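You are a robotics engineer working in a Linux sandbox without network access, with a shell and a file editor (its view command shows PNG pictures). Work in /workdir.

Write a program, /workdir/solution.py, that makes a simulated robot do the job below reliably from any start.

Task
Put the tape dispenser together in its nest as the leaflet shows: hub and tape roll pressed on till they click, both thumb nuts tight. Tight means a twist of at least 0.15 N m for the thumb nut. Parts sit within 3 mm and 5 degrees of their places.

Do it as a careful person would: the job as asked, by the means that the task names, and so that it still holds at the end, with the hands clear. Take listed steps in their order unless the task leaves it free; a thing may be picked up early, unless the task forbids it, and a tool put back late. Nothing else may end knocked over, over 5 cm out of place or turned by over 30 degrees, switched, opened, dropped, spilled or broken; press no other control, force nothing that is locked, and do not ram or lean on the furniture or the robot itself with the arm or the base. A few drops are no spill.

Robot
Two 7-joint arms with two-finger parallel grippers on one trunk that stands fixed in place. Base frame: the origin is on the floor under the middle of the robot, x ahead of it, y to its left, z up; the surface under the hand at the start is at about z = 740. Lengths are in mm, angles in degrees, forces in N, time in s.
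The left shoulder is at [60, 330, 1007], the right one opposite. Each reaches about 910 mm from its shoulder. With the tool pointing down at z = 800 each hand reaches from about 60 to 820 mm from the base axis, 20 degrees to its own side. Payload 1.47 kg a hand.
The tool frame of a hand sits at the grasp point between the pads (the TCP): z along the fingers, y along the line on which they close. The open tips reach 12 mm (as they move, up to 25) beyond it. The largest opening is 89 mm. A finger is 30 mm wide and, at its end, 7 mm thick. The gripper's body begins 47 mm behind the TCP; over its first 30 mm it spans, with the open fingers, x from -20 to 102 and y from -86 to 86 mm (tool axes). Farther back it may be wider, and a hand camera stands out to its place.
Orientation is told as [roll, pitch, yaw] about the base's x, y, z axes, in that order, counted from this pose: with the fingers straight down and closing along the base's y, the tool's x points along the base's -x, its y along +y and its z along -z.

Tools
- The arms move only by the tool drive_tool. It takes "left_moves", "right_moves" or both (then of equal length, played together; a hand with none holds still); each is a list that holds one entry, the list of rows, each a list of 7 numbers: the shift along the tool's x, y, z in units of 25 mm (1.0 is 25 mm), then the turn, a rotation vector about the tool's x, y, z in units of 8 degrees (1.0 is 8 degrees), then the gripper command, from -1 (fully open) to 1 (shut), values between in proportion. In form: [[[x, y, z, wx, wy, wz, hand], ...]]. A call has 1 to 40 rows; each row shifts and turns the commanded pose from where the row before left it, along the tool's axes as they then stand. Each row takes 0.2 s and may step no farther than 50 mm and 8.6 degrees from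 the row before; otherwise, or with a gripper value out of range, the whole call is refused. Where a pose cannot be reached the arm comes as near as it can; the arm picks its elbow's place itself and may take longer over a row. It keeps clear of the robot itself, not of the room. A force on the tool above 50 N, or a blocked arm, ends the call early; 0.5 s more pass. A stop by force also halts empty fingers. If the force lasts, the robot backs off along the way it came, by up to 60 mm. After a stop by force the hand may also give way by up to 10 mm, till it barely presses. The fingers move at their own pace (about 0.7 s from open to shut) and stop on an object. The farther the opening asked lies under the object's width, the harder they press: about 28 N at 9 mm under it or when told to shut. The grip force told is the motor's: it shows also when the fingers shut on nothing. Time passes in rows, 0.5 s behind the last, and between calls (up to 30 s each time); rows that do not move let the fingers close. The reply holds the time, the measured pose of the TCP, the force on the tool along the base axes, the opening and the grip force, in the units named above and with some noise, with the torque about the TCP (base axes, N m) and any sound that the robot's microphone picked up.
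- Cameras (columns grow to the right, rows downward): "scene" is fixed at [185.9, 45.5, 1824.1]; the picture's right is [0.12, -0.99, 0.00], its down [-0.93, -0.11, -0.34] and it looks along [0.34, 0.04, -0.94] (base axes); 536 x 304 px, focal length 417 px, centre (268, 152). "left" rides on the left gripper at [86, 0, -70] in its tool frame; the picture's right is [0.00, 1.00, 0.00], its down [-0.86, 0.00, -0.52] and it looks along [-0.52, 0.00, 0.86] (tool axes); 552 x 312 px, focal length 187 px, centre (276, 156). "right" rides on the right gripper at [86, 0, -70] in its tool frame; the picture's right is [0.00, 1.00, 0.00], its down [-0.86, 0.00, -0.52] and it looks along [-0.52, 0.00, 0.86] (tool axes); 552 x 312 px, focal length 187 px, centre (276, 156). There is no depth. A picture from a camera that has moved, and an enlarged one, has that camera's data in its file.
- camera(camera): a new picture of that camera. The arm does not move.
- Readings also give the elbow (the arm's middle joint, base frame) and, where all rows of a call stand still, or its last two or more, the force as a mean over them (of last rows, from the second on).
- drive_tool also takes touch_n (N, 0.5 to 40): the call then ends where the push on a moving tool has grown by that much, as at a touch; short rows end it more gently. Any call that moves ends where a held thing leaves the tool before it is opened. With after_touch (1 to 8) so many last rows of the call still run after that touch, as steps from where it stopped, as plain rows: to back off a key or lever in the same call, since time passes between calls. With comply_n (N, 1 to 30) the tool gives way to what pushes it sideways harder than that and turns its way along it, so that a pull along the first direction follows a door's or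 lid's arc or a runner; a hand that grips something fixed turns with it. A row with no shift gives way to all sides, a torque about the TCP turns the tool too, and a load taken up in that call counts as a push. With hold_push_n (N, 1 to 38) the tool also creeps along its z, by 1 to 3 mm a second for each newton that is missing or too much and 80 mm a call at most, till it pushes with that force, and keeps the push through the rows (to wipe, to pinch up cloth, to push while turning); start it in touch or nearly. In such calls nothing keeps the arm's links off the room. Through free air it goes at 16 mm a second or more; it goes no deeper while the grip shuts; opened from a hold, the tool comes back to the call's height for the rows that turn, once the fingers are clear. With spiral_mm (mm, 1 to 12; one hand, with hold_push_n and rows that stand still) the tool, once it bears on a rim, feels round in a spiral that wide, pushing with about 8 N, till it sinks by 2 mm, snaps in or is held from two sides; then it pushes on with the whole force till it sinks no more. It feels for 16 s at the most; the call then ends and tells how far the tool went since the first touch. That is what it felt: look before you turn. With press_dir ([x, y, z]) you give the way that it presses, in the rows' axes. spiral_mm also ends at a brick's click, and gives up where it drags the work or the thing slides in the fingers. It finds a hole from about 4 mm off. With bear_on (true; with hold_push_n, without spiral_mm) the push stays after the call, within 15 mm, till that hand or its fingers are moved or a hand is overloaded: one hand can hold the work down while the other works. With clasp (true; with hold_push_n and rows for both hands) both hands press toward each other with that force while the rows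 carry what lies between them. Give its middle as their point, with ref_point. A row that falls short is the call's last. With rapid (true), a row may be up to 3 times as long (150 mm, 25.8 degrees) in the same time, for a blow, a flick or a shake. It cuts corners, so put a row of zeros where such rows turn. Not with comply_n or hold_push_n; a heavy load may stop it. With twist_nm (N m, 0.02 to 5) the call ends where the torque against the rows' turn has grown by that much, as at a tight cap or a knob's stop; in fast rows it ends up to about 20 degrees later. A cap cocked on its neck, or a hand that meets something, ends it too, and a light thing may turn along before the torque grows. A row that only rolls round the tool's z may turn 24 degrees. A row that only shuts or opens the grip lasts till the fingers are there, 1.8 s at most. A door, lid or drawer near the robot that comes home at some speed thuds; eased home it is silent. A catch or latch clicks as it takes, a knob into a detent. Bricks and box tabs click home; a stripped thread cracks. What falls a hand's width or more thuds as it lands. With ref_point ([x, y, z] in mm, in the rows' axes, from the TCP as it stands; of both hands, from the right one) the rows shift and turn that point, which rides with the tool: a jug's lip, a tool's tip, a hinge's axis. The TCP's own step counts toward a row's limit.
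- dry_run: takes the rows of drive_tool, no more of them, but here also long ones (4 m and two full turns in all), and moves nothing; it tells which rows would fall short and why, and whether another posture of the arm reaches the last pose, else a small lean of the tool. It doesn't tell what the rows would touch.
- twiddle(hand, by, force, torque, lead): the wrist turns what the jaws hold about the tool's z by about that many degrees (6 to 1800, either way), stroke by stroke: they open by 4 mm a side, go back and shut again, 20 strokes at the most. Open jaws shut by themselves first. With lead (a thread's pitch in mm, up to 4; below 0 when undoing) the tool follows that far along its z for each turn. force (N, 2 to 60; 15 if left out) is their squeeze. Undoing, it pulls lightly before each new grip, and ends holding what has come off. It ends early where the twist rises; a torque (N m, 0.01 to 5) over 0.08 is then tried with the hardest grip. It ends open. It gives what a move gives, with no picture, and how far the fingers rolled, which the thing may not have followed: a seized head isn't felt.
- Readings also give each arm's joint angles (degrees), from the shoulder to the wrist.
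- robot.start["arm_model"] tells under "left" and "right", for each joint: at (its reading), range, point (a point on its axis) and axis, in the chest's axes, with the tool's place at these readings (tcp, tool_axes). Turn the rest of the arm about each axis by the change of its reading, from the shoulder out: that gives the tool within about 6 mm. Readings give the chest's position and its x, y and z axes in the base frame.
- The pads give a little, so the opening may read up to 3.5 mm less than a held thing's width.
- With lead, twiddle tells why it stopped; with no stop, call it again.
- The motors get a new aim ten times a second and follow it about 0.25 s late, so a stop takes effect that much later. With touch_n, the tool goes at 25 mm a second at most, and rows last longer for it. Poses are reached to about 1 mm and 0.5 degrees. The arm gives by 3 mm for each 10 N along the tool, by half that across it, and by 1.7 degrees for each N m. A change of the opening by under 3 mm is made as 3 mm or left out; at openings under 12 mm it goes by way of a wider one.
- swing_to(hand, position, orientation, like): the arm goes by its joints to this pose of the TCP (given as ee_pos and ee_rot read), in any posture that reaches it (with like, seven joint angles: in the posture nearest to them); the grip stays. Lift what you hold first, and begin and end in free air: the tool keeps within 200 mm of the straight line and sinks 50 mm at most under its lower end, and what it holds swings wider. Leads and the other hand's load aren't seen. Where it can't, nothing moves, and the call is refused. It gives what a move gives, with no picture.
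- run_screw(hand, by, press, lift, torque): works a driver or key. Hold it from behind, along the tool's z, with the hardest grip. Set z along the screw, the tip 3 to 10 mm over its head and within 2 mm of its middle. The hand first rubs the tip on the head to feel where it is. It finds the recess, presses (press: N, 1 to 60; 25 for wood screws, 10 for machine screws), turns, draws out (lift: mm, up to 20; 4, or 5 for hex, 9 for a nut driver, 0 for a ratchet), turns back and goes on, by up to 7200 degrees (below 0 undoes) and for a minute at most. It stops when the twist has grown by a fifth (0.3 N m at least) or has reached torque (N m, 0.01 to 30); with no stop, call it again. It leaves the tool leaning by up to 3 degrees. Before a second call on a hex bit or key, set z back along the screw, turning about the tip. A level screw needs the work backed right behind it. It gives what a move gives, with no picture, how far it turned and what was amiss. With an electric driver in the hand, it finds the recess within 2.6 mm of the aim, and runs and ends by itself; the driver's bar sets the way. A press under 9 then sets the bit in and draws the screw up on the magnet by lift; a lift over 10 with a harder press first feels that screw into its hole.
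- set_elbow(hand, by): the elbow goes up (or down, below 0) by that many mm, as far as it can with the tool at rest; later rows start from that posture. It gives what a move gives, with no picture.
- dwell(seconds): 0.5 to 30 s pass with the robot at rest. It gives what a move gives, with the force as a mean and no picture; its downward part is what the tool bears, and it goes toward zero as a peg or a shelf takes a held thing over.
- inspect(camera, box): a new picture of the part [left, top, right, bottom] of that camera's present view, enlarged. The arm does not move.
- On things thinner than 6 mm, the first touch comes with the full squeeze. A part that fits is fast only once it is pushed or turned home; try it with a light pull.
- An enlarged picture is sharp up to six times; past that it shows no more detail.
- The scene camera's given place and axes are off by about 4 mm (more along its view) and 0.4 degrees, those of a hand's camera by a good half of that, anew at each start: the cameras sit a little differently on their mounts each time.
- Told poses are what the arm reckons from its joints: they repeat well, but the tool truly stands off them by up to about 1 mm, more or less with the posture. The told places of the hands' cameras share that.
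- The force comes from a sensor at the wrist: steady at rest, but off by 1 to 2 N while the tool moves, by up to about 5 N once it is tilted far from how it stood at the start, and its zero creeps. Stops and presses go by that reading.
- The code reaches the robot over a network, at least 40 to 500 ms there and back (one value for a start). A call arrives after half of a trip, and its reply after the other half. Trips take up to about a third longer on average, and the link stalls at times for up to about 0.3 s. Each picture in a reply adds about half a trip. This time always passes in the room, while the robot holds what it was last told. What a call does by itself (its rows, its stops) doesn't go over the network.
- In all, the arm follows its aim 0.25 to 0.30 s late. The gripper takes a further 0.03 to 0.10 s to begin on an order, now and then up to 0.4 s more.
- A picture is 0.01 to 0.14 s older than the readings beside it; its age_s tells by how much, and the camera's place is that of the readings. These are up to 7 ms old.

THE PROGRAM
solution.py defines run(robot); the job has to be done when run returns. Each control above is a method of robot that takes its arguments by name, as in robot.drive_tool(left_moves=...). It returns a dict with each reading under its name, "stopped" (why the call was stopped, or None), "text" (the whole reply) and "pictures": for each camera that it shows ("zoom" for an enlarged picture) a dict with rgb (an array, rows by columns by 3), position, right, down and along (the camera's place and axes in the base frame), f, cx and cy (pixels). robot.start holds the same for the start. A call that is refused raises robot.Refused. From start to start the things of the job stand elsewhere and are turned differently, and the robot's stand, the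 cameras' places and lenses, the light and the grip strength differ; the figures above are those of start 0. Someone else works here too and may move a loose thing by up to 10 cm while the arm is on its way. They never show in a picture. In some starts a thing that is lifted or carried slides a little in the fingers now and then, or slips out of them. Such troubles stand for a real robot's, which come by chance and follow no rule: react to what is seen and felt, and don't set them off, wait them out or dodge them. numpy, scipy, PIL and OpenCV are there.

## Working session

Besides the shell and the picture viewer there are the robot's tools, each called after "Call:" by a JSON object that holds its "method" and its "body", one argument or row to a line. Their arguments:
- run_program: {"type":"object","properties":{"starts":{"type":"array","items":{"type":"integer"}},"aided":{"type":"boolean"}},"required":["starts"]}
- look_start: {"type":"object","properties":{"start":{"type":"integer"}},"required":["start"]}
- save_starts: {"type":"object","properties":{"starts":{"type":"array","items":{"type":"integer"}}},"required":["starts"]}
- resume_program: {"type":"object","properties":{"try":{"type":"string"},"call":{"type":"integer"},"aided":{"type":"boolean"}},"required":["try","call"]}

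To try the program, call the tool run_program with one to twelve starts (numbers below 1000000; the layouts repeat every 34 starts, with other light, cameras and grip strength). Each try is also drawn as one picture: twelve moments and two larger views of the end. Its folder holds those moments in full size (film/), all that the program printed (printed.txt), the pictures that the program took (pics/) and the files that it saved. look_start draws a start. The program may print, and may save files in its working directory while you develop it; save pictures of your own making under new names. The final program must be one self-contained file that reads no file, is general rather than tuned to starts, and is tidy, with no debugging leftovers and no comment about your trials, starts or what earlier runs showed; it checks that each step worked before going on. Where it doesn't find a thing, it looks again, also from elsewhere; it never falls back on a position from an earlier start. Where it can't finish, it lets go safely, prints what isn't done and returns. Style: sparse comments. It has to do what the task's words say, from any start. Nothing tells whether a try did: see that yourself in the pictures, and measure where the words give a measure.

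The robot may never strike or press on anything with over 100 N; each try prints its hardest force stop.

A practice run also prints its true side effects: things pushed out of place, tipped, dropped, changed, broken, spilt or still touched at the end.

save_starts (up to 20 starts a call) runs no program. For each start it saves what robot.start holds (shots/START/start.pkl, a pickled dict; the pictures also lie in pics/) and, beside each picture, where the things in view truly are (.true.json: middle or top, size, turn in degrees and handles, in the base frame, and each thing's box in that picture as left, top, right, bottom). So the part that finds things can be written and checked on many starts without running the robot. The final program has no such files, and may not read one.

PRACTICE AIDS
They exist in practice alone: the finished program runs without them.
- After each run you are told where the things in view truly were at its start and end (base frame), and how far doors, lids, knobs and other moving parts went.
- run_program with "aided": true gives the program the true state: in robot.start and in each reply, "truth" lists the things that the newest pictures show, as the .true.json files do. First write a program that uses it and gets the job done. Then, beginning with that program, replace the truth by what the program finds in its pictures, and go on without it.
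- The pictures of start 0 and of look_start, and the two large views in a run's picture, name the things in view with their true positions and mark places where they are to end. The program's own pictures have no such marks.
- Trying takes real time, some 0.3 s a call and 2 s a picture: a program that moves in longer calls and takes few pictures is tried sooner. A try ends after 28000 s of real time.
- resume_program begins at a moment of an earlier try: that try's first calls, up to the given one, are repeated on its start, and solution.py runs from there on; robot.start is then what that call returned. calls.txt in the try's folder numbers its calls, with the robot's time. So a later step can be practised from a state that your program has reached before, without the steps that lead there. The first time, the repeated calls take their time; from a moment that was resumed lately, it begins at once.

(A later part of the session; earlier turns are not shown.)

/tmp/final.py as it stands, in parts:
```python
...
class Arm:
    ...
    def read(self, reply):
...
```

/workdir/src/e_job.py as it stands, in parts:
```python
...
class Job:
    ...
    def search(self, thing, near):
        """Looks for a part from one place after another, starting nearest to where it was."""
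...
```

```bash
cd /workdir && ls runs/032_start124; cat dev/drop_hook.py; grep -n "stroke" runs/032_start124/log.txt | tail -32 | cut -c1-150; grep -n "passed its limit" runs/032_start124/log.txt | cut -c1-500
```

```text
calls.txt
film
film.png
log.txt
notes.pkl
pics
printed.txt
solution.py

_DROP = dict(done=set(), rng=None)
_play = Arm.play
def _play2(self, poses, **options):
    if _DROP['rng'] is None:
        _DROP['rng'] = np.random.default_rng(int(self.f * 1000 + self.eye[0, 3] * 1e5) % 100000)
    rng = _DROP['rng']
    if self.load and not options and len(poses) > 9 and id(self.load) not in _DROP['done']:
        _DROP['done'].add(id(self.load))
        if rng.random() < DROP_P.get(self.load.kind.name.split()[-1], 0):
            k = int(rng.integers(2, len(poses) - 1)); rows = []
            for i, T in enumerate(poses[:k + 3]):
                step, self.aim = inv(self.aim) @ T, T
                rows.append(np.r_[step[:3, 3] / 25, turn_vector(step[:3, :3]) / 8, 1 - 2 * (self.gap + 6) * (i >= k) / OPEN])
            self.read(self.robot.drive_tool(**{f"{self.side}_moves": [np.array(rows).tolist()]}))
            if self.stopped: self.aim = self.tool
            self.jaws(0)
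            self.stopped = 'DROPPED'
            return False
    return _play(self, poses, **options)
Arm.play = _play2
Job.tighten = lambda self, nut: None
Job.align_cover = lambda self, nut: None
_persist = Job.persist
def _persist2(self, step, thing):
    if getattr(thing, 'lost', 0): return
    try: _persist(self, step, thing)
    except Lost as e:
        _LOG.append('Lost: %s' % e); thing.lost = 1; self.park()
        if thing.kind in (FRAME, HUB): raise
Job.persist = _persist2
939:# stroke 4441.66 143.84 True [0.30 0.50 -0.30] [-0.02 -0.06 -0.02] 0.00 
944:# stroke 4585.70 144.04 True [-0.40 0.30 0.20] [-0.03 -0.08 -0.01] 0.00 
949:# stroke 4729.54 143.84 True [0.30 -0.50 0.40] [0.07 -0.03 -0.02] 0.00 
954:# stroke 4873.48 143.94 True [0.20 0.10 0.40] [0.01 -0.04 -0.02] 0.00 
959:# stroke 5017.12 143.64 True [0.30 -0.10 0.30] [-0.02 -0.04 -0.01] 0.00 
964:# stroke 5161.16 144.04 True [-0.30 -0.50 0.00] [0.04 -0.09 -0.02] 0.00 
969:# stroke 5304.90 143.74 True [0.40 -0.20 0.10] [0.04 -0.03 -0.01] 0.00 
974:# stroke 5448.94 144.04 True [-0.10 0.00 0.20] [-0.06 -0.10 -0.01] 0.00 
979:# stroke 5592.78 143.84 True [0.40 0.30 0.20] [0.00 -0.08 -0.01] 0.00 
984:# stroke 5736.72 143.94 True [-0.10 -0.20 0.20] [0.02 -0.08 -0.02] 0.00 
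989:# stroke 5880.86 144.14 True [0.10 0.20 0.40] [-0.05 -0.06 -0.01] 0.00 
994:# stroke 6025.00 144.14 True [0.20 -0.20 -0.40] [-0.01 -0.06 -0.01] 0.00 
1010:# stroke 6169.14 144.14 True [-0.20 -0.70 -0.30] [0.03 -0.10 -0.01] 0.00 
1015:# stroke 6313.08 143.94 True [0.20 -0.90 0.50] [-0.02 -0.07 -0.02] 0.00 
1020:# stroke 6457.22 144.14 True [0.50 0.20 0.40] [-0.02 -0.04 -0.02] 0.00 
1025:# stroke 6601.56 144.34 True [0.30 -0.80 0.00] [0.03 -0.01 -0.02] 0.00 
1030:# stroke 6745.70 144.14 True [0.10 -0.10 -0.10] [-0.03 -0.01 -0.02] 0.00 
1035:# stroke 6889.74 144.04 True [0.20 -0.20 0.30] [0.01 -0.03 -0.02] 0.00 
1040:# stroke 7034.07 144.34 True [-0.70 -0.30 -0.80] [-0.01 -0.12 -0.01] 0.00 
1045:# stroke 7178.11 144.04 True [-0.10 0.20 0.30] [-0.03 -0.06 -0.03] 0.00 
1050:# stroke 7322.35 144.24 True [-0.20 -0.10 0.60] [0.00 -0.04 -0.02] 0.00 
1055:# stroke 7466.39 144.04 True [0.50 -0.30 0.10] [0.00 -0.05 -0.01] 0.00 
1060:# stroke 7610.33 143.94 True [-0.70 0.20 -0.50] [0.00 -0.11 -0.02] 0.00 
1065:# stroke 7754.37 144.04 True [-0.30 0.20 -0.10] [-0.03 -0.09 -0.01] 0.00 
1070:# stroke 7898.31 143.94 True [0.10 -0.10 0.20] [0.00 -0.04 -0.03] 0.00 
1075:# stroke 8042.45 144.14 True [-0.20 -0.10 -0.30] [0.01 -0.05 -0.03] 0.00 
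1080:# stroke 8186.69 144.24 True [-0.30 -0.10 -0.40] [-0.03 -0.06 -0.03] 0.00 
1085:# stroke 8330.63 143.94 True [0.60 0.50 0.30] [-0.03 0.00 -0.03] 0.00 
1090:# stroke 8474.87 144.24 True [0.50 -0.10 0.10] [0.01 -0.02 -0.02] 0.00 
1095:# stroke 8619.01 144.14 True [-0.20 0.00 0.20] [-0.07 -0.04 -0.02] 0.00 
1100:# stroke 8763.05 144.04 True [0.40 0.80 -0.70] [-0.09 -0.07 -0.03] 0.00 
1105:# stroke 8907.09 144.04 True [-0.10 -0.70 0.40] [0.02 -0.05 -0.02] 0.00 
807:596 drive_tool left_moves=25 twist_nm=0.12 -> t=906.8 [682.0,108.8,841.6] [-0.4,0.0,115.7] [-0.8,0.4,5.0] [0.11,0.06,-0.03] 22.8 [10.9,45.6,13.2,72.6,-10.9,62.8,-39.0] | stopped in row 21 (left hand): the force on the tool passed its limit at 54 N (the readings are from after the stop); the commanded pose is now the measured one
```

```bash
cd /workdir && sed -n 715,745p runs/032_start124/log.txt | cut -c1-260; echo ...; sed -n 795,850p runs/032_start124/log.txt | cut -c1-260
```

```text
# in hand <0.1 0.0 -0.2|-0.0 0.1 0.0> 0.75 22.80 @51
523 drive_tool right_moves=2 touch_n=10 -> t=776.5 [677.7,107.4,868.3] [-0.3,20.0,-164.7] [0.4,-0.2,-0.2] [0.04,0.03,0.02] 22.8 [33.5,51.7,5.9,62.8,-15.4,47.6,29.6] | 
524 drive_tool right_moves=2 -> t=777.5 [678.0,107.4,864.7] [-0.3,20.0,-164.7] [0.7,0.1,0.0] [-0.02,0.1,0.0] 22.8 [33.5,52.0,5.8,62.9,-15.5,47.3,29.7] | 
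525 drive_tool right_moves=2 -> t=778.6 [678.1,107.2,861.9] [-0.3,20.0,-164.7] [0.1,-0.2,-0.2] [0.04,0.0,0.01] 22.8 [33.5,52.1,5.8,63.1,-15.5,46.9,29.8] | 
526 drive_tool right_moves=2 -> t=779.6 [678.3,107.7,858.6] [-0.3,20.0,-164.7] [0.9,0.0,-0.2] [0.01,0.11,-0.01] 22.8 [33.5,52.4,5.7,63.2,-15.6,46.6,29.8] | 
# settled [-0.49 -0.55 -0.00] [-0.59 -0.76 0.00]
527 drive_tool right_moves=6 touch_n=4 -> t=781.5 [677.6,107.8,850.4] [-0.3,20.0,-164.7] [-0.3,-0.7,2.4] [0.01,0.08,0.01] 22.8 [33.6,52.9,5.6,63.6,-15.7,45.6,30.1] | 
# down <0.0 0.7 7.3|0.1 -0.1 0.2> [-0.30 -0.70 2.40]
528 drive_tool right_moves=1 -> t=782.5 [677.7,107.7,848.7] [-0.6,19.6,-164.8] [0.4,-0.3,-0.1] [0.05,0.04,0.01] 26.9 [33.4,53.3,5.8,63.1,-15.4,46.1,29.7] | 
529 drive_tool right_moves=6 -> t=784.4 [678.0,108.1,869.5] [-0.6,19.6,-164.8] [0.6,-0.2,-0.4] [0.05,0.06,0.01] 26.9 [33.4,52.1,6.1,61.8,-15.0,48.5,29.2] | 
530 drive_tool right_moves=1 -> t=785.7 [678.0,108.1,869.5] [-0.6,19.6,-164.8] [0.6,-0.4,-0.4] [0.08,0.06,0.03] 88.8 [33.4,52.1,6.1,61.8,-15.0,48.5,29.2] | 
531 inspect camera=right box=[230 159 323 212] -> t=None  | 
# confirm <-0.3 0.5 7.9|-0.0 -0.0 0.0> 0.83 @52
532 drive_tool right_moves=17 -> t=790.1 [380.2,-449.9,1039.9] [-0.2,-0.1,179.8] [0.4,-0.3,-0.3] [0.06,0.06,0.0] 88.8 [-4.3,-27.5,-13.1,130.2,-6.0,76.9,-14.4] | 
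533 drive_tool left_moves=13 -> t=793.4 [680.2,108.1,851.6] [0.1,0.0,160.5] [-0.5,0.0,0.4] [0.01,-0.07,-0.02] 88.8 [16.2,44.1,5.2,72.4,-4.0,63.6,2.2] | 
534 drive_tool left_moves=12 touch_n=10 -> t=796.5 [681.1,108.7,870.8] [0.2,-0.1,-127.6] [-0.1,0.2,0.0] [-0.04,-0.01,-0.01] 28.8 [24.6,43.3,-7.7,70.9,6.0,66.1,68.9] | 
535 drive_tool left_moves=2 -> t=797.5 [680.2,108.1,867.1] [0.1,-0.1,-127.7] [0.1,0.1,0.1] [-0.02,0.01,-0.02] 28.8 [24.7,43.3,-7.7,71.3,6.0,65.6,68.9] | 
536 drive_tool left_moves=2 -> t=798.5 [680.7,107.9,864.6] [0.1,-0.2,-127.6] [-0.1,0.0,0.1] [-0.01,-0.01,-0.02] 28.8 [24.6,43.6,-7.7,71.4,6.0,65.4,68.9] | 
537 drive_tool left_moves=2 -> t=799.6 [680.6,107.8,861.5] [0.1,-0.1,-127.7] [-0.1,-0.4,0.5] [0.05,-0.02,-0.01] 28.8 [24.6,43.7,-7.6,71.6,6.0,64.9,68.9] | 
# settled [0.12 0.32 -0.00] [0.20 -0.02 0.00]
538 drive_tool left_moves=6 touch_n=4.00 -> t=801.5 [681.1,107.7,847.2] [0.1,-0.2,-127.6] [-0.3,-0.3,0.3] [0.06,-0.05,-0.01] 28.8 [24.6,44.7,-7.5,72.4,6.1,63.3,68.8] | 
539 drive_tool left_moves=1 -> t=802.5 [681.0,107.7,847.5] [0.1,-0.1,-127.6] [-0.8,-0.2,0.9] [0.06,-0.05,-0.02] 22.3 [24.6,44.6,-7.6,72.4,6.1,63.3,68.8] | 
540 drive_tool left_moves=8 twist_nm=0.12 -> t=804.8 [681.6,109.3,847.3] [0.2,-0.1,88.3] [0.1,2.9,2.1] [-0.02,0.0,-0.01] 22.3 [7.6,46.2,18.5,71.5,-14.8,64.8,-64.6] | 
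# stroke 144.04 144.04 True [0.40 3.20 1.80] [-0.02 0.00 -0.01] 22.30 
541 drive_tool left_moves=1 -> t=805.8 [680.9,108.2,846.8] [0.2,-0.1,88.3] [-0.2,0.5,0.1] [-0.06,-0.02,-0.01] 26.4 [7.6,46.1,18.5,71.7,-14.7,64.6,-64.5] | 
542 drive_tool left_moves=8 -> t=808.2 [680.2,109.2,846.2] [-0.1,0.2,-127.5] [-0.5,-0.7,-0.2] [0.11,-0.05,-0.01] 26.4 [24.9,44.6,-7.9,72.7,6.0,63.2,69.1] | 
543 drive_tool left_moves=1 -> t=809.2 [680.7,108.6,847.1] [-0.1,0.3,-127.5] [-0.2,0.5,0.4] [-0.02,-0.02,-0.01] 22.8 [24.9,44.7,-7.9,72.4,5.9,63.3,69.2] | 
544 drive_tool left_moves=8 twist_nm=0.12 -> t=811.5 [680.7,109.0,846.8] [-0.1,0.0,88.5] [-0.2,0.1,2.4] [0.04,-0.03,-0.04] 22.8 [7.5,45.8,18.5,72.4,-14.7,63.9,-64.3] | 
# stroke 287.88 143.84 True [0.30 0.80 2.60] [0.04 -0.03 -0.04] 22.80 
545 drive_tool left_moves=1 -> t=812.5 [680.6,108.7,845.3] [-0.1,0.0,88.4] [0.0,0.2,0.2] [-0.03,0.0,-0.02] 26.9 [7.5,45.9,18.5,72.5,-14.7,63.8,-64.4] | 
546 drive_tool left_moves=8 -> t=814.8 [680.6,108.7,845.8] [0.0,0.2,-127.4] [-0.4,0.0,0.7] [-0.02,-0.06,-0.02] 26.9 [25.0,44.6,-8.0,72.8,6.1,62.9,69.2] | 
...
586 drive_tool left_moves=8 -> t=881.8 [681.5,108.2,838.6] [-0.2,-0.1,-127.3] [-0.2,-0.1,0.6] [0.0,-0.04,-0.03] 26.4 [25.0,45.6,-8.2,72.2,6.6,62.9,69.0] | 
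587 drive_tool left_moves=1 -> t=882.9 [681.0,108.7,838.7] [-0.2,-0.1,-127.5] [-0.4,0.9,0.3] [-0.01,0.01,-0.06] 22.8 [25.0,45.5,-8.1,72.4,6.5,62.7,68.8] | 
588 drive_tool left_moves=8 twist_nm=0.12 -> t=885.3 [681.4,108.4,838.6] [-0.1,0.1,88.5] [-0.3,-0.7,0.9] [0.02,-0.09,0.0] 22.8 [7.5,46.4,18.3,72.7,-14.7,63.1,-64.3] | 
# stroke 1871.92 143.84 True [-0.10 -0.60 0.30] [0.02 -0.09 0.00] 22.80 
589 drive_tool left_moves=1 -> t=886.6 [681.4,108.5,838.3] [-0.1,0.1,88.5] [-0.5,0.0,0.9] [0.01,-0.09,-0.02] 26.9 [7.6,46.4,18.3,72.7,-14.7,63.0,-64.4] | 
590 drive_tool left_moves=8 -> t=888.9 [680.9,108.2,838.4] [-0.2,0.2,-127.5] [-0.3,0.1,0.3] [-0.02,-0.05,-0.02] 26.9 [25.2,45.4,-8.3,72.6,6.4,62.5,68.9] | 
591 drive_tool left_moves=1 -> t=890.0 [681.1,108.3,838.4] [-0.2,0.2,-127.6] [0.0,0.1,0.3] [0.0,-0.03,-0.01] 22.8 [25.2,45.4,-8.2,72.6,6.3,62.5,68.8] | 
592 drive_tool left_moves=25 twist_nm=0.12 -> t=896.0 [681.4,108.5,838.1] [-0.1,0.0,88.4] [-0.3,0.3,0.1] [0.01,-0.06,0.0] 22.8 [7.6,46.5,18.2,72.6,-14.8,63.1,-64.4] | 
# stroke 2015.86 143.94 True [0.00 0.20 -0.20] [0.01 -0.06 0.00] 22.80 
593 drive_tool left_moves=1 -> t=897.0 [681.2,108.2,838.1] [-0.1,0.0,88.4] [0.0,-0.1,0.4] [0.03,-0.01,-0.02] 26.4 [7.7,46.5,18.2,72.6,-14.8,63.1,-64.4] | 
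594 drive_tool left_moves=8 -> t=899.3 [681.6,108.4,838.2] [-0.1,-0.1,-127.4] [-0.4,0.0,0.8] [0.0,-0.06,-0.02] 26.9 [25.0,45.5,-8.2,72.4,6.7,62.6,68.8] | 
595 drive_tool left_moves=1 -> t=900.4 [681.4,108.6,838.3] [-0.1,-0.1,-127.5] [0.1,-0.1,0.6] [0.03,-0.02,0.0] 22.3 [25.0,45.5,-8.1,72.4,6.6,62.6,68.7] | 
596 drive_tool left_moves=25 twist_nm=0.12 -> t=906.8 [682.0,108.8,841.6] [-0.4,0.0,115.7] [-0.8,0.4,5.0] [0.11,0.06,-0.03] 22.8 [10.9,45.6,13.2,72.6,-10.9,62.8,-39.0] | stopped in row 21 (left hand): the force on the tool passed its limit at 54 N (the reading
# stroke 2132.50 116.64 False [-0.40 0.40 4.20] [0.11 0.06 -0.03] 22.80 
597 drive_tool left_moves=1 -> t=908.5 [681.9,108.7,841.7] [-0.5,0.0,115.7] [0.1,0.3,0.1] [-0.05,-0.01,-0.03] 26.9 [11.0,45.4,13.2,72.8,-11.0,62.6,-39.0] | 
598 drive_tool left_moves=7 -> t=910.6 [680.4,108.6,838.8] [0.0,-0.2,-127.4] [0.5,-0.1,2.3] [-0.04,-0.03,-0.04] 27.6 [24.9,45.2,-8.1,72.9,6.7,62.4,68.7] | 
599 drive_tool left_moves=1 -> t=911.8 [680.7,108.7,839.0] [0.0,-0.2,-127.5] [0.4,-0.3,3.0] [0.02,0.02,-0.03] 22.8 [24.9,45.3,-8.0,72.8,6.7,62.5,68.6] | 
600 drive_tool left_moves=8 twist_nm=0.35 -> t=914.1 [680.2,108.9,839.0] [-0.3,0.0,-141.3] [0.2,0.4,3.2] [0.02,0.01,0.02] 22.8 [23.4,45.2,-5.6,72.7,4.3,62.6,56.1] | 
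# stroke 2146.14 13.64 True [-0.30 0.50 0.90] [0.02 0.01 0.02] 22.80 
601 drive_tool left_moves=1 -> t=915.1 [680.2,108.9,838.4] [0.1,-0.3,-141.3] [-0.2,0.1,1.9] [-0.04,-0.13,-0.01] 26.9 [23.1,45.0,-5.4,73.0,4.7,62.2,55.8] | 
602 drive_tool left_moves=2 -> t=916.3 [680.1,109.4,838.5] [-0.1,0.0,-127.2] [-0.7,1.4,1.6] [0.0,-0.07,-0.04] 26.9 [25.0,45.2,-8.1,73.0,6.5,62.4,69.0] | 
603 drive_tool left_moves=1 -> t=917.4 [680.1,107.6,839.2] [-0.1,-0.1,-127.9] [-0.2,-1.0,2.8] [0.01,-0.01,-0.06] 22.3 [25.0,45.3,-8.0,72.7,6.4,62.6,68.5] | 
604 drive_tool left_moves=8 twist_nm=0.35 -> t=919.6 [680.6,109.3,839.2] [-0.2,-0.2,-141.6] [-0.3,0.5,3.3] [0.02,-0.04,0.0] 22.3 [23.2,45.2,-5.4,72.6,4.4,62.6,55.7] | 
# stroke 2160.08 13.94 True [0.40 -0.90 1.70] [0.02 -0.04 0.00] 22.30 
605 drive_tool left_moves=1 -> t=920.7 [680.3,109.4,838.3] [-0.2,-0.2,-141.6] [-1.0,0.9,2.2] [0.0,-0.06,-0.02] 27.1 [23.2,45.2,-5.4,72.8,4.4,62.5,55.6] | 
606 drive_tool left_moves=2 -> t=921.7 [680.6,109.3,838.3] [-0.1,-0.2,-127.4] [-1.3,1.4,2.5] [0.01,-0.08,-0.06] 27.6 [24.9,45.3,-8.0,72.7,6.5,62.6,68.8] | 
607 drive_tool left_moves=1 -> t=922.8 [680.2,108.1,839.2] [-0.3,-0.2,-127.7] [-0.2,0.6,3.5] [0.01,0.11,-0.08] 23.3 [24.9,45.5,-7.9,72.3,6.5,63.0,68.7] | 
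608 drive_tool left_moves=8 twist_nm=0.35 -> t=925.0 [680.4,108.4,839.2] [-0.3,-0.3,-141.7] [0.1,-0.1,3.0] [0.01,0.03,0.02] 23.3 [23.2,45.4,-5.3,72.2,4.4,63.0,55.7] | 
# stroke 2174.12 14.04 True [1.40 -1.50 0.50] [0.01 0.03 0.02] 23.30 
609 drive_tool left_moves=1 -> t=926.1 [680.5,107.9,838.6] [-0.2,-0.3,-141.7] [0.4,-0.7,1.9] [0.01,-0.07,-0.02] 26.9 [23.2,45.4,-5.3,72.3,4.4,62.8,55.7] | 
610 drive_tool left_moves=2 -> t=927.9 [680.2,107.6,838.7] [-0.2,-0.3,-127.8] [0.1,1.4,2.4] [0.02,0.01,-0.05] 26.9 [24.8,45.5,-7.8,72.4,6.5,62.8,68.5] | 
611 drive_tool left_moves=1 -> t=929.1 [680.5,106.8,839.1] [-0.2,-0.3,-127.9] [-0.2,0.7,3.4] [-0.05,-0.02,-0.05] 22.8 [24.8,45.5,-7.8,72.2,6.5,62.9,68.4] | 
612 drive_tool left_moves=16 twist_nm=0.18 -> t=934.2 [681.2,107.7,838.9] [-0.2,-0.1,-157.3] [2.9,-0.2,2.3] [0.01,-0.13,0.08] 22.8 [21.4,45.3,-2.5,72.3,1.9,62.6,41.4] | 
# stroke 2203.76 29.64 True [2.80 -1.60 -0.10] [0.01 -0.13 0.08] 22.80 
613 drive_tool left_moves=1 -> t=935.3 [680.6,108.1,838.3] [-0.2,0.0,-157.3] [1.0,1.2,2.8] [-0.01,-0.05,0.0] 27.1 [21.4,45.1,-2.6,72.8,1.9,62.3,41.4] | 
614 drive_tool left_moves=3 -> t=936.5 [681.1,107.3,839.6] [-0.2,-0.2,-127.1] [-0.2,1.5,3.5] [0.02,-0.03,-0.05] 27.6 [24.9,45.5,-8.0,72.2,6.6,63.0,69.2] | 
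615 drive_tool left_moves=1 -> t=937.8 [681.2,106.9,839.5] [-0.1,-0.3,-127.4] [-0.2,0.5,4.4] [-0.03,-0.03,-0.06] 22.8 [24.9,45.6,-7.9,72.0,6.6,63.0,69.0] | 
616 drive_tool left_moves=25 twist_nm=0.12 -> t=939.1 [681.4,106.4,839.5] [0.1,-0.2,-133.5] [-0.1,0.4,0.9] [-0.08,0.05,0.02] 22.8 [24.2,45.4,-6.7,72.2,5.6,62.6,63.4] | stopped in row 4 (left hand): the torque grew by the amount asked; the commanded pose is now
# stroke 2209.60 5.84 False [0.10 -1.10 -2.60] [-0.08 0.05 0.02] 22.80 
617 drive_tool left_moves=1 -> t=941.0 [681.7,108.2,839.7] [0.1,-0.2,-133.6] [0.1,0.6,0.6] [-0.08,0.0,-0.03] 26.4 [24.0,45.3,-6.7,72.4,5.6,62.6,63.1] | 
618 drive_tool left_moves=2 -> t=942.0 [682.1,109.9,841.1] [0.1,-0.2,-127.7] [0.3,0.2,0.4] [-0.01,0.04,-0.02] 26.4 [24.6,45.2,-7.8,72.5,6.5,62.7,68.4] | 
619 drive_tool left_moves=1 -> t=943.0 [681.9,109.8,841.6] [0.0,-0.2,-127.9] [-0.6,0.2,0.3] [0.01,-0.01,-0.06] 22.3 [24.6,45.2,-7.8,72.4,6.4,62.8,68.3] | 
620 drive_tool left_moves=8 twist_nm=0.35 -> t=945.3 [682.1,109.5,841.6] [0.1,-0.1,-141.9] [0.1,-0.1,0.8] [0.02,-0.03,0.03] 22.3 [22.9,45.1,-5.2,72.4,4.3,62.7,55.4] | 
# stroke 2223.84 14.24 True [-0.20 -0.30 0.40] [0.02 -0.03 0.03] 22.30 
621 drive_tool left_moves=1 -> t=946.4 [682.1,109.5,841.5] [0.1,-0.1,-141.9] [0.0,0.2,0.7] [-0.02,-0.02,-0.03] 27.1 [22.9,45.1,-5.2,72.4,4.3,62.7,55.4] | 
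622 drive_tool left_moves=2 -> t=947.4 [682.2,110.2,841.8] [0.0,-0.1,-127.5] [-0.2,1.1,0.8] [-0.01,0.0,-0.05] 27.1 [24.6,45.2,-7.9,72.4,6.4,62.8,68.6] | 
623 drive_tool left_moves=1 -> t=948.5 [682.1,109.2,842.0] [0.0,0.0,-127.6] [0.2,-1.0,0.6] [0.0,-0.02,0.0] 22.1 [24.7,45.2,-7.9,72.3,6.3,62.8,68.7] | 
624 drive_tool left_moves=8 twist_nm=0.35 -> t=950.7 [682.6,109.5,842.0] [-0.1,0.0,-141.5] [-0.1,-0.3,0.6] [-0.01,-0.02,0.03] 22.1 [23.0,45.3,-5.3,72.0,4.2,63.0,55.8] | 
# stroke 2237.68 13.84 True [0.10 -1.40 -0.20] [-0.01 -0.02 0.03] 22.10 
625 drive_tool left_moves=1 -> t=951.8 [682.6,109.5,842.0] [-0.1,0.0,-142.0] [0.2,0.0,0.4] [0.02,0.02,-0.03] 26.4 [23.0,45.3,-5.2,72.0,4.2,63.0,55.3] | 
626 drive_tool left_moves=2 -> t=953.0 [682.7,109.7,842.5] [0.0,0.0,-127.6] [0.3,1.4,1.9] [-0.03,0.01,-0.05] 26.9 [24.7,45.4,-7.9,72.0,6.3,63.1,68.7] | 
627 drive_tool left_moves=1 -> t=954.0 [681.9,110.1,842.3] [0.0,0.0,-127.6] [0.0,1.2,2.9] [-0.07,0.01,-0.02] 21.6 [24.7,45.2,-7.9,72.4,6.2,62.9,68.7] | 
628 drive_tool left_moves=8 twist_nm=0.35 -> t=956.3 [682.3,109.6,842.0] [0.1,-0.2,-141.7] [0.7,-0.5,3.1] [-0.12,-0.02,0.04] 20.4 [22.8,45.2,-5.1,72.1,4.4,62.9,55.6] | 
# stroke 2251.72 14.04 True [0.40 -1.90 1.20] [-0.12 -0.02 0.04] 20.40 
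629 drive_tool left_moves=1 -> t=957.4 [682.3,109.8,841.2] [-0.3,0.1,-141.7] [-0.1,0.0,0.2] [0.01,-0.03,-0.02] 26.9 [23.1,45.3,-5.4,72.1,4.0,63.0,55.8] | 
630 drive_tool left_moves=2 -> t=958.4 [682.6,110.0,841.8] [-0.1,-0.1,-127.7] [-0.2,0.9,0.7] [0.03,0.01,-0.04] 26.9 [24.6,45.4,-7.8,72.0,6.3,63.1,68.5] | 
```

```bash
cd /workdir && python - <<'E'
import glob,re,collections
C=collections.Counter(); pats=collections.Counter()
for f in sorted(glob.glob('runs/02[5-9]*/log.txt')+glob.glob('runs/03*/log.txt')):
    L=open(f).read().splitlines()
    seq=[];last=1e9;out=[]
    for i,l in enumerate(L):
        if 'twist_nm' in l:
            m=re.search(r'hand\): (.{0,40})',l); C[m[1] if m else None]+=1
        if l.startswith('# stroke'):
            w=l.split(); t=float(w[2])
            if t<last-200 : seq=[]; out.append(seq)
            last=t
            q=re.search(r'twist_nm=(\S+)',L[i-1])
            seq.append((t,q[1] if q else '?',w[4],float(w[3])))
    for s in out:
        k=[j for j,x in enumerate(s) if x[2]=='False']
        if not k: print(f,'no stall',s[-1]); continue
        p=''.join({'0.12':'a','0.35':'b','0.18':'c'}.get(x[1],'?').upper() if x[2]=='False' else {'0.12':'a','0.35':'b','0.18':'c'}.get(x[1],'?') for x in s[k[0]:])
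        pats[p]+=1
        if len(p)>5: print(f,p[:30],[int(x[0]) for x in s[k[0]:]][:14])
        C['first',int(s[k[0]][0]//100)*100]+=1
print(C);print(pats)
E
grep -h "TROUBLE" runs/0[23]*/log.txt | sort | uniq -c | sort -rn | head -12 | cut -c1-200
```

```text
runs/025_start69/log.txt ???????????bb? [1781, 1795, 1809, 1823, 1853, 1928, 2003, 2078, 2153, 2176, 2189, 2203, 2216, 2216]
runs/025_start69/log.txt ??????????? [1888, 1902, 1916, 1930, 1960, 2104, 2153, 2166, 2180, 2194, 2194]
runs/025_start70/log.txt ??????????? [1798, 1812, 1826, 1840, 1869, 2013, 2140, 2154, 2168, 2181, 2184]
runs/025_start71/log.txt ?????????? [2004, 2018, 2032, 2046, 2076, 2179, 2192, 2206, 2220, 2221]
runs/025_start72/log.txt ?????????? [2028, 2042, 2056, 2070, 2100, 2153, 2167, 2180, 2194, 2196]
runs/025_start73/log.txt ??????????? [1885, 1899, 1913, 1927, 1957, 2101, 2158, 2171, 2185, 2198, 2198]
runs/025_start74/log.txt ??????????????????? [1474, 1488, 1502, 1516, 1546, 1621, 1697, 1772, 1847, 1922, 1997, 2072, 2147, 2222]
runs/025_start74/log.txt ?????????????? [1481, 1495, 1508, 1522, 1552, 1696, 1840, 1984, 2128, 2148, 2162, 2175, 2189, 2190]
runs/025_start76/log.txt ??????????? [1890, 1904, 1918, 1931, 1961, 2105, 2153, 2167, 2180, 2194, 2195]
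runs/025_start77/log.txt ???????????BBC [1772, 1786, 1799, 1813, 1843, 1918, 1993, 2068, 2143, 2172, 2185, 2186, 2187, 2188]
runs/025_start78/log.txt ????????B??? [1929, 1943, 1956, 1970, 2000, 2075, 2150, 2176, 2179, 2181, 2184, 2186]
runs/025_start99/log.txt ?????????? [1959, 1972, 1986, 1999, 2029, 2148, 2162, 2175, 2189, 2190]
runs/027_start79/log.txt ???????????b?C [1841, 1854, 1868, 1881, 1911, 1971, 2030, 2090, 2150, 2186, 2199, 2212, 2225, 2226]
runs/027_start82/log.txt ???????????b? [1889, 1903, 1917, 1931, 1960, 2026, 2091, 2157, 2176, 2190, 2203, 2216, 2216]
runs/027_start82/log.txt ??????????? [1796, 1811, 1825, 1839, 1869, 2013, 2142, 2156, 2169, 2183, 2184]
runs/027_start83/log.txt ???????????bb? [1869, 1883, 1896, 1910, 1940, 1996, 2053, 2109, 2166, 2182, 2195, 2208, 2222, 2222]
runs/027_start84/log.txt ???????????b?? [1858, 1872, 1885, 1899, 1929, 1986, 2042, 2099, 2156, 2166, 2179, 2192, 2205, 2206]
runs/027_start84/log.txt ?????????? [2085, 2099, 2113, 2127, 2157, 2159, 2172, 2186, 2199, 2200]
runs/027_start85/log.txt ???????????????b? [1693, 1707, 1721, 1735, 1765, 1823, 1880, 1937, 1994, 2052, 2109, 2166, 2182, 2195]
runs/027_start85/log.txt ??????????? [1856, 1870, 1884, 1898, 1927, 2071, 2150, 2163, 2177, 2191, 2191]
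runs/027_start87/log.txt ??????????? [1806, 1819, 1833, 1847, 1877, 2020, 2161, 2174, 2188, 2201, 2204]
runs/027_start88/log.txt ??????????? [1885, 1899, 1912, 1926, 1956, 2100, 2142, 2156, 2169, 2183, 2183]
runs/028_start101/log.txt ???????????b??C [1803, 1816, 1830, 1844, 1874, 1931, 1988, 2045, 2102, 2159, 2175, 2189, 2202, 2215]
runs/028_start101/log.txt ?????????? [1947, 1961, 1975, 1989, 2018, 2138, 2152, 2166, 2179, 2179]
runs/028_start133/log.txt ???????????? [1660, 1674, 1688, 1702, 1732, 1876, 2019, 2152, 2166, 2179, 2193, 2194]
runs/028_start92/log.txt ?????????? [2093, 2107, 2121, 2134, 2164, 2167, 2180, 2193, 2207, 2208]
runs/028_start93/log.txt ?????????? [2041, 2055, 2068, 2082, 2112, 2134, 2148, 2162, 2175, 2176]
runs/028_start97/log.txt ???????????????C [1749, 1763, 1777, 1791, 1821, 1878, 1935, 1992, 2049, 2107, 2164, 2164, 2178, 2179]
runs/029_start103/log.txt AbbbcaaaaABBBC [1837, 1850, 1864, 1878, 1908, 1969, 2029, 2089, 2149, 2167, 2177, 2187, 2197, 2202]
runs/029_start105/log.txt AbbbcaaaaABBBC [1813, 1827, 1841, 1855, 1885, 1942, 1999, 2056, 2113, 2169, 2180, 2191, 2202, 2207]
runs/029_start105/log.txt AbbbcAbbbC [2086, 2100, 2114, 2127, 2157, 2164, 2178, 2191, 2205, 2205]
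runs/029_start106/log.txt AbbbcAbbbC [2079, 2093, 2107, 2121, 2151, 2177, 2191, 2205, 2218, 2218]
runs/029_start109/log.txt AbbbcaaaaAbbbC [1817, 1830, 1844, 1858, 1888, 1951, 2014, 2077, 2140, 2176, 2189, 2202, 2215, 2216]
runs/029_start109/log.txt AbbbcAbbbC [2079, 2093, 2107, 2121, 2151, 2153, 2166, 2180, 2193, 2195]
runs/029_start110/log.txt AbbbcaaaaABBBC [1845, 1858, 1872, 1885, 1915, 1975, 2034, 2094, 2154, 2182, 2190, 2197, 2205, 2208]
runs/029_start111/log.txt AbbbcaaaaaAbbbC [1778, 1792, 1805, 1819, 1848, 1908, 1968, 2027, 2087, 2147, 2174, 2187, 2201, 2214]
runs/029_start111/log.txt AbbbcAbbbC [1952, 1966, 1980, 1993, 2023, 2149, 2162, 2176, 2189, 2190]
runs/031_start112/log.txt AbbbcAbbbC [2011, 2024, 2038, 2052, 2082, 2148, 2162, 2175, 2189, 2189]
runs/031_start114/log.txt AbbbcaaaAbbbC [1867, 1881, 1895, 1909, 1939, 2002, 2066, 2129, 2177, 2190, 2203, 2216, 2217]
runs/031_start114/log.txt AbbbcaaAbbbC [1683, 1697, 1711, 1725, 1755, 1900, 2044, 2151, 2165, 2179, 2193, 2193]
runs/031_start115/log.txt AbbbcaAbbbC [1899, 1912, 1926, 1940, 1969, 2113, 2134, 2148, 2161, 2175, 2175]
runs/031_start116/log.txt AbbbcAbbbC [2094, 2108, 2122, 2135, 2165, 2167, 2181, 2194, 2208, 2208]
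runs/031_start117/log.txt AbbbcaaaaaaaAbbbC [1657, 1671, 1685, 1699, 1729, 1789, 1850, 1910, 1970, 2030, 2090, 2150, 2169, 2183]
runs/031_start119/log.txt AbbbcaaaABBBC [1935, 1949, 1963, 1976, 2006, 2063, 2120, 2176, 2190, 2192, 2193, 2195, 2197]
runs/031_start122/log.txt AbbbcaaAbbbC [1945, 1958, 1972, 1986, 2016, 2078, 2142, 2176, 2190, 2204, 2217, 2218]
runs/032_start124/log.txt AbbbcAbbbcaaaaaaaaaaaaaaaaaaaa [2132, 2146, 2160, 2174, 2203, 2209, 2223, 2237, 2251, 2281, 2425, 2570, 2714, 2858]
runs/032_start126/log.txt AbbbcaAbbbC [1800, 1814, 1828, 1841, 1871, 2015, 2144, 2157, 2171, 2185, 2185]
runs/032_start128/log.txt AbbbcaaaaaAbbbC [1785, 1799, 1813, 1827, 1857, 1917, 1978, 2038, 2098, 2158, 2177, 2190, 2203, 2216]
runs/032_start128/log.txt AbbbcaAbbbC [1840, 1854, 1868, 1882, 1912, 2056, 2149, 2163, 2176, 2190, 2191]
runs/032_start130/log.txt AbbbcaaaABBBC [1874, 1888, 1901, 1915, 1945, 2008, 2070, 2133, 2176, 2183, 2189, 2195, 2196]
runs/032_start130/log.txt AbbbcaAbbbC [1931, 1945, 1959, 1973, 2003, 2147, 2150, 2164, 2178, 2191, 2192]
runs/032_start131/log.txt AbbbcaaaABBBC [1871, 1885, 1899, 1913, 1943, 2006, 2069, 2132, 2175, 2181, 2186, 2191, 2192]
runs/032_start131/log.txt AbbbcAbbbC [2014, 2028, 2041, 2055, 2085, 2146, 2159, 2173, 2186, 2187]
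runs/032_start134/log.txt AbbbcaaaaaAbbbC [1784, 1798, 1812, 1826, 1856, 1916, 1976, 2036, 2097, 2157, 2183, 2197, 2211, 2224]
runs/032_start134/log.txt AbbbcaAbbbC [1900, 1914, 1928, 1943, 1972, 2116, 2158, 2171, 2185, 2198, 2199]
runs/032_start135/log.txt AbbbcaaaaaaaABBBC [1680, 1694, 1708, 1722, 1752, 1810, 1867, 1923, 1980, 2037, 2094, 2151, 2175, 2183]
Counter({None: 3833, 'the torque grew by the amount asked; the': 411, ('first', 2100): 74, ('first', 1800): 21, ('first', 2000): 13, ('first', 1700): 8, ('first', 1900): 8, ('first', 2200): 5, ('first', 1600): 5, ('first', 1400): 2, 'the force on the tool passed its limit a': 1})
Counter({'AbbbC': 34, '?????': 22, '???????????': 8, '??????????': 7, 'AbbbcAbbbC': 7, 'ABBBC': 5, 'AbbbcaAbbbC': 5, '????C': 3, '??bb?': 3, '???bC': 3, 'AbbbcaaaaABBBC': 3, 'AbbbcaaaaaAbbbC': 3, 'AbbbcaaaABBBC': 3, '???????????bb?': 2, '??BB?': 2, '???b?': 2, '??BBC': 2, 'AbbbcaaAbbbC': 2, '???BC': 1, '???????????????????': 1, '??????????????': 1, '???????????BBC': 1, '????????B???': 1, '???????????b?C': 1, '??Bb?': 1, '???????????b?': 1, '???????????b??': 1, '???????????????b?': 1, '???????????b??C': 1, '????????????': 1, '??b??': 1, '???????????????C': 1, 'AbBbC': 1, 'AbbbcaaaaAbbbC': 1, 'AbbbcaaaAbbbC': 1, 'AbbbcaaaaaaaAbbbC': 1, 'AbbbcAbbbcaaaaaaaaaaaaaaaaaaaaaaaaaaaaaaaaaaaaaaaaaaaaaa': 1, 'AbbbcaaaaaaaABBBC': 1})
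     40 # TROUBLE the left arm was stopped: DROPPED 
     33 # TROUBLE the palm cover stands askew 
     32 # TROUBLE no hand can take the palm cover 
     30 # TROUBLE the right arm fell short 
     29 # TROUBLE no hand can take the thumb nut 
     25 # TROUBLE the right arm was stopped: DROPPED
     24 # TROUBLE the right arm was stopped: DROPPED 
     22 # TROUBLE the left arm was stopped: DROPPED
     14 # TROUBLE no hand can take the guide sleeve 
      9 # TROUBLE the left arm fell short 
      9 # TROUBLE the hub has not clicked 
      9 # TROUBLE no hand can take the rubber roller 
```

```bash
cd /workdir && grep -hE "^# (stroke|confirm)|twist_nm" runs/032_start125/log.txt | tail -14 | cut -c1-250; grep -hE "^# (stroke|confirm)" runs/032_start126/log.txt | tail -7 | cut -c1-250
```

```text
# stroke 1872.53 143.63 True [0.10 0.00 -0.60] [-0.06 -0.03 0.00] 22.80 
618 drive_tool left_moves=25 twist_nm=0.12 -> t=1105.8 [681.3,108.1,838.4] [0.0,0.1,88.9] [-1.0,0.5,-0.9] [-0.06,-0.08,0.0] 22.4 [10.4,45.9,14.0,72.6,-11.1,62.7,-65.7] | 
# stroke 2016.06 143.53 True [-0.90 0.30 -0.50] [-0.06 -0.08 0.00] 22.40 
622 drive_tool left_moves=25 twist_nm=0.12 -> t=1117.7 [681.0,107.8,838.6] [-0.2,0.0,106.8] [0.6,-0.2,-0.8] [-0.02,-0.06,-0.02] 22.4 [13.4,45.3,9.5,73.0,-7.7,62.1,-49.5] | stopped in row 23 (left hand): the torque grew by the amount asked; the comman
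# stroke 2141.69 125.63 False [1.00 -0.30 -0.30] [-0.02 -0.06 -0.02] 22.40 
626 drive_tool left_moves=8 twist_nm=0.35 -> t=1126.4 [680.2,107.0,840.9] [0.2,-0.2,-141.2] [-0.5,-0.3,-0.9] [-0.01,-0.07,0.11] 22.4 [26.4,45.2,-10.2,72.8,8.4,62.7,54.2] | 
# stroke 2155.33 13.63 True [-0.30 -0.60 -0.80] [-0.01 -0.07 0.11] 22.40 
630 drive_tool left_moves=8 twist_nm=0.35 -> t=1133.8 [680.8,107.3,841.2] [0.2,-0.2,-141.0] [-0.2,-0.2,-0.2] [-0.01,-0.03,0.16] 22.8 [26.3,45.2,-10.0,72.7,8.3,62.7,54.3] | 
# stroke 2168.76 13.43 True [-0.20 -0.40 0.50] [-0.01 -0.03 0.16] 22.80 
634 drive_tool left_moves=8 twist_nm=0.35 -> t=1142.1 [680.5,107.1,841.9] [0.2,-0.2,-141.2] [0.1,0.3,-0.9] [-0.07,-0.02,0.15] 22.4 [26.3,45.1,-9.9,72.7,8.1,62.7,54.3] | 
# stroke 2182.39 13.63 True [0.50 -0.10 -0.30] [-0.07 -0.02 0.15] 22.40 
638 drive_tool left_moves=16 twist_nm=0.18 -> t=1147.6 [680.6,107.6,841.0] [0.2,-0.2,-128.3] [-0.9,1.4,-1.0] [-0.04,-0.02,-0.03] 22.8 [27.7,45.3,-12.1,72.9,10.0,62.6,66.2] | stopped in row 4 (left hand): the torque grew by the amount asked; the comma
# stroke 2183.13 0.73 False [-0.60 1.00 -0.60] [-0.04 -0.02 -0.03] 22.80 
# confirm <0.7 -0.3 2.4|0.0 0.0 0.0> 0.81 @58
# stroke 2015.67 143.80 True [0.50 0.30 -0.20] [-0.11 0.00 -0.01] 22.70 
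# stroke 2144.26 128.60 False [-0.60 0.90 0.30] [-0.11 0.06 -0.04] 22.40 
# stroke 2157.96 13.70 True [0.00 -0.80 0.20] [-0.08 0.01 0.08] 22.70 
# stroke 2171.56 13.60 True [0.20 0.30 0.00] [-0.10 0.02 0.13] 22.40 
# stroke 2185.06 13.50 True [0.30 -0.10 0.20] [-0.08 0.03 0.18] 22.10 
# stroke 2185.76 0.70 False [-0.30 0.30 0.00] [-0.11 0.05 -0.10] 22.70 
# confirm <0.0 -0.5 1.1|0.0 0.0 0.0> 0.80 @50
```

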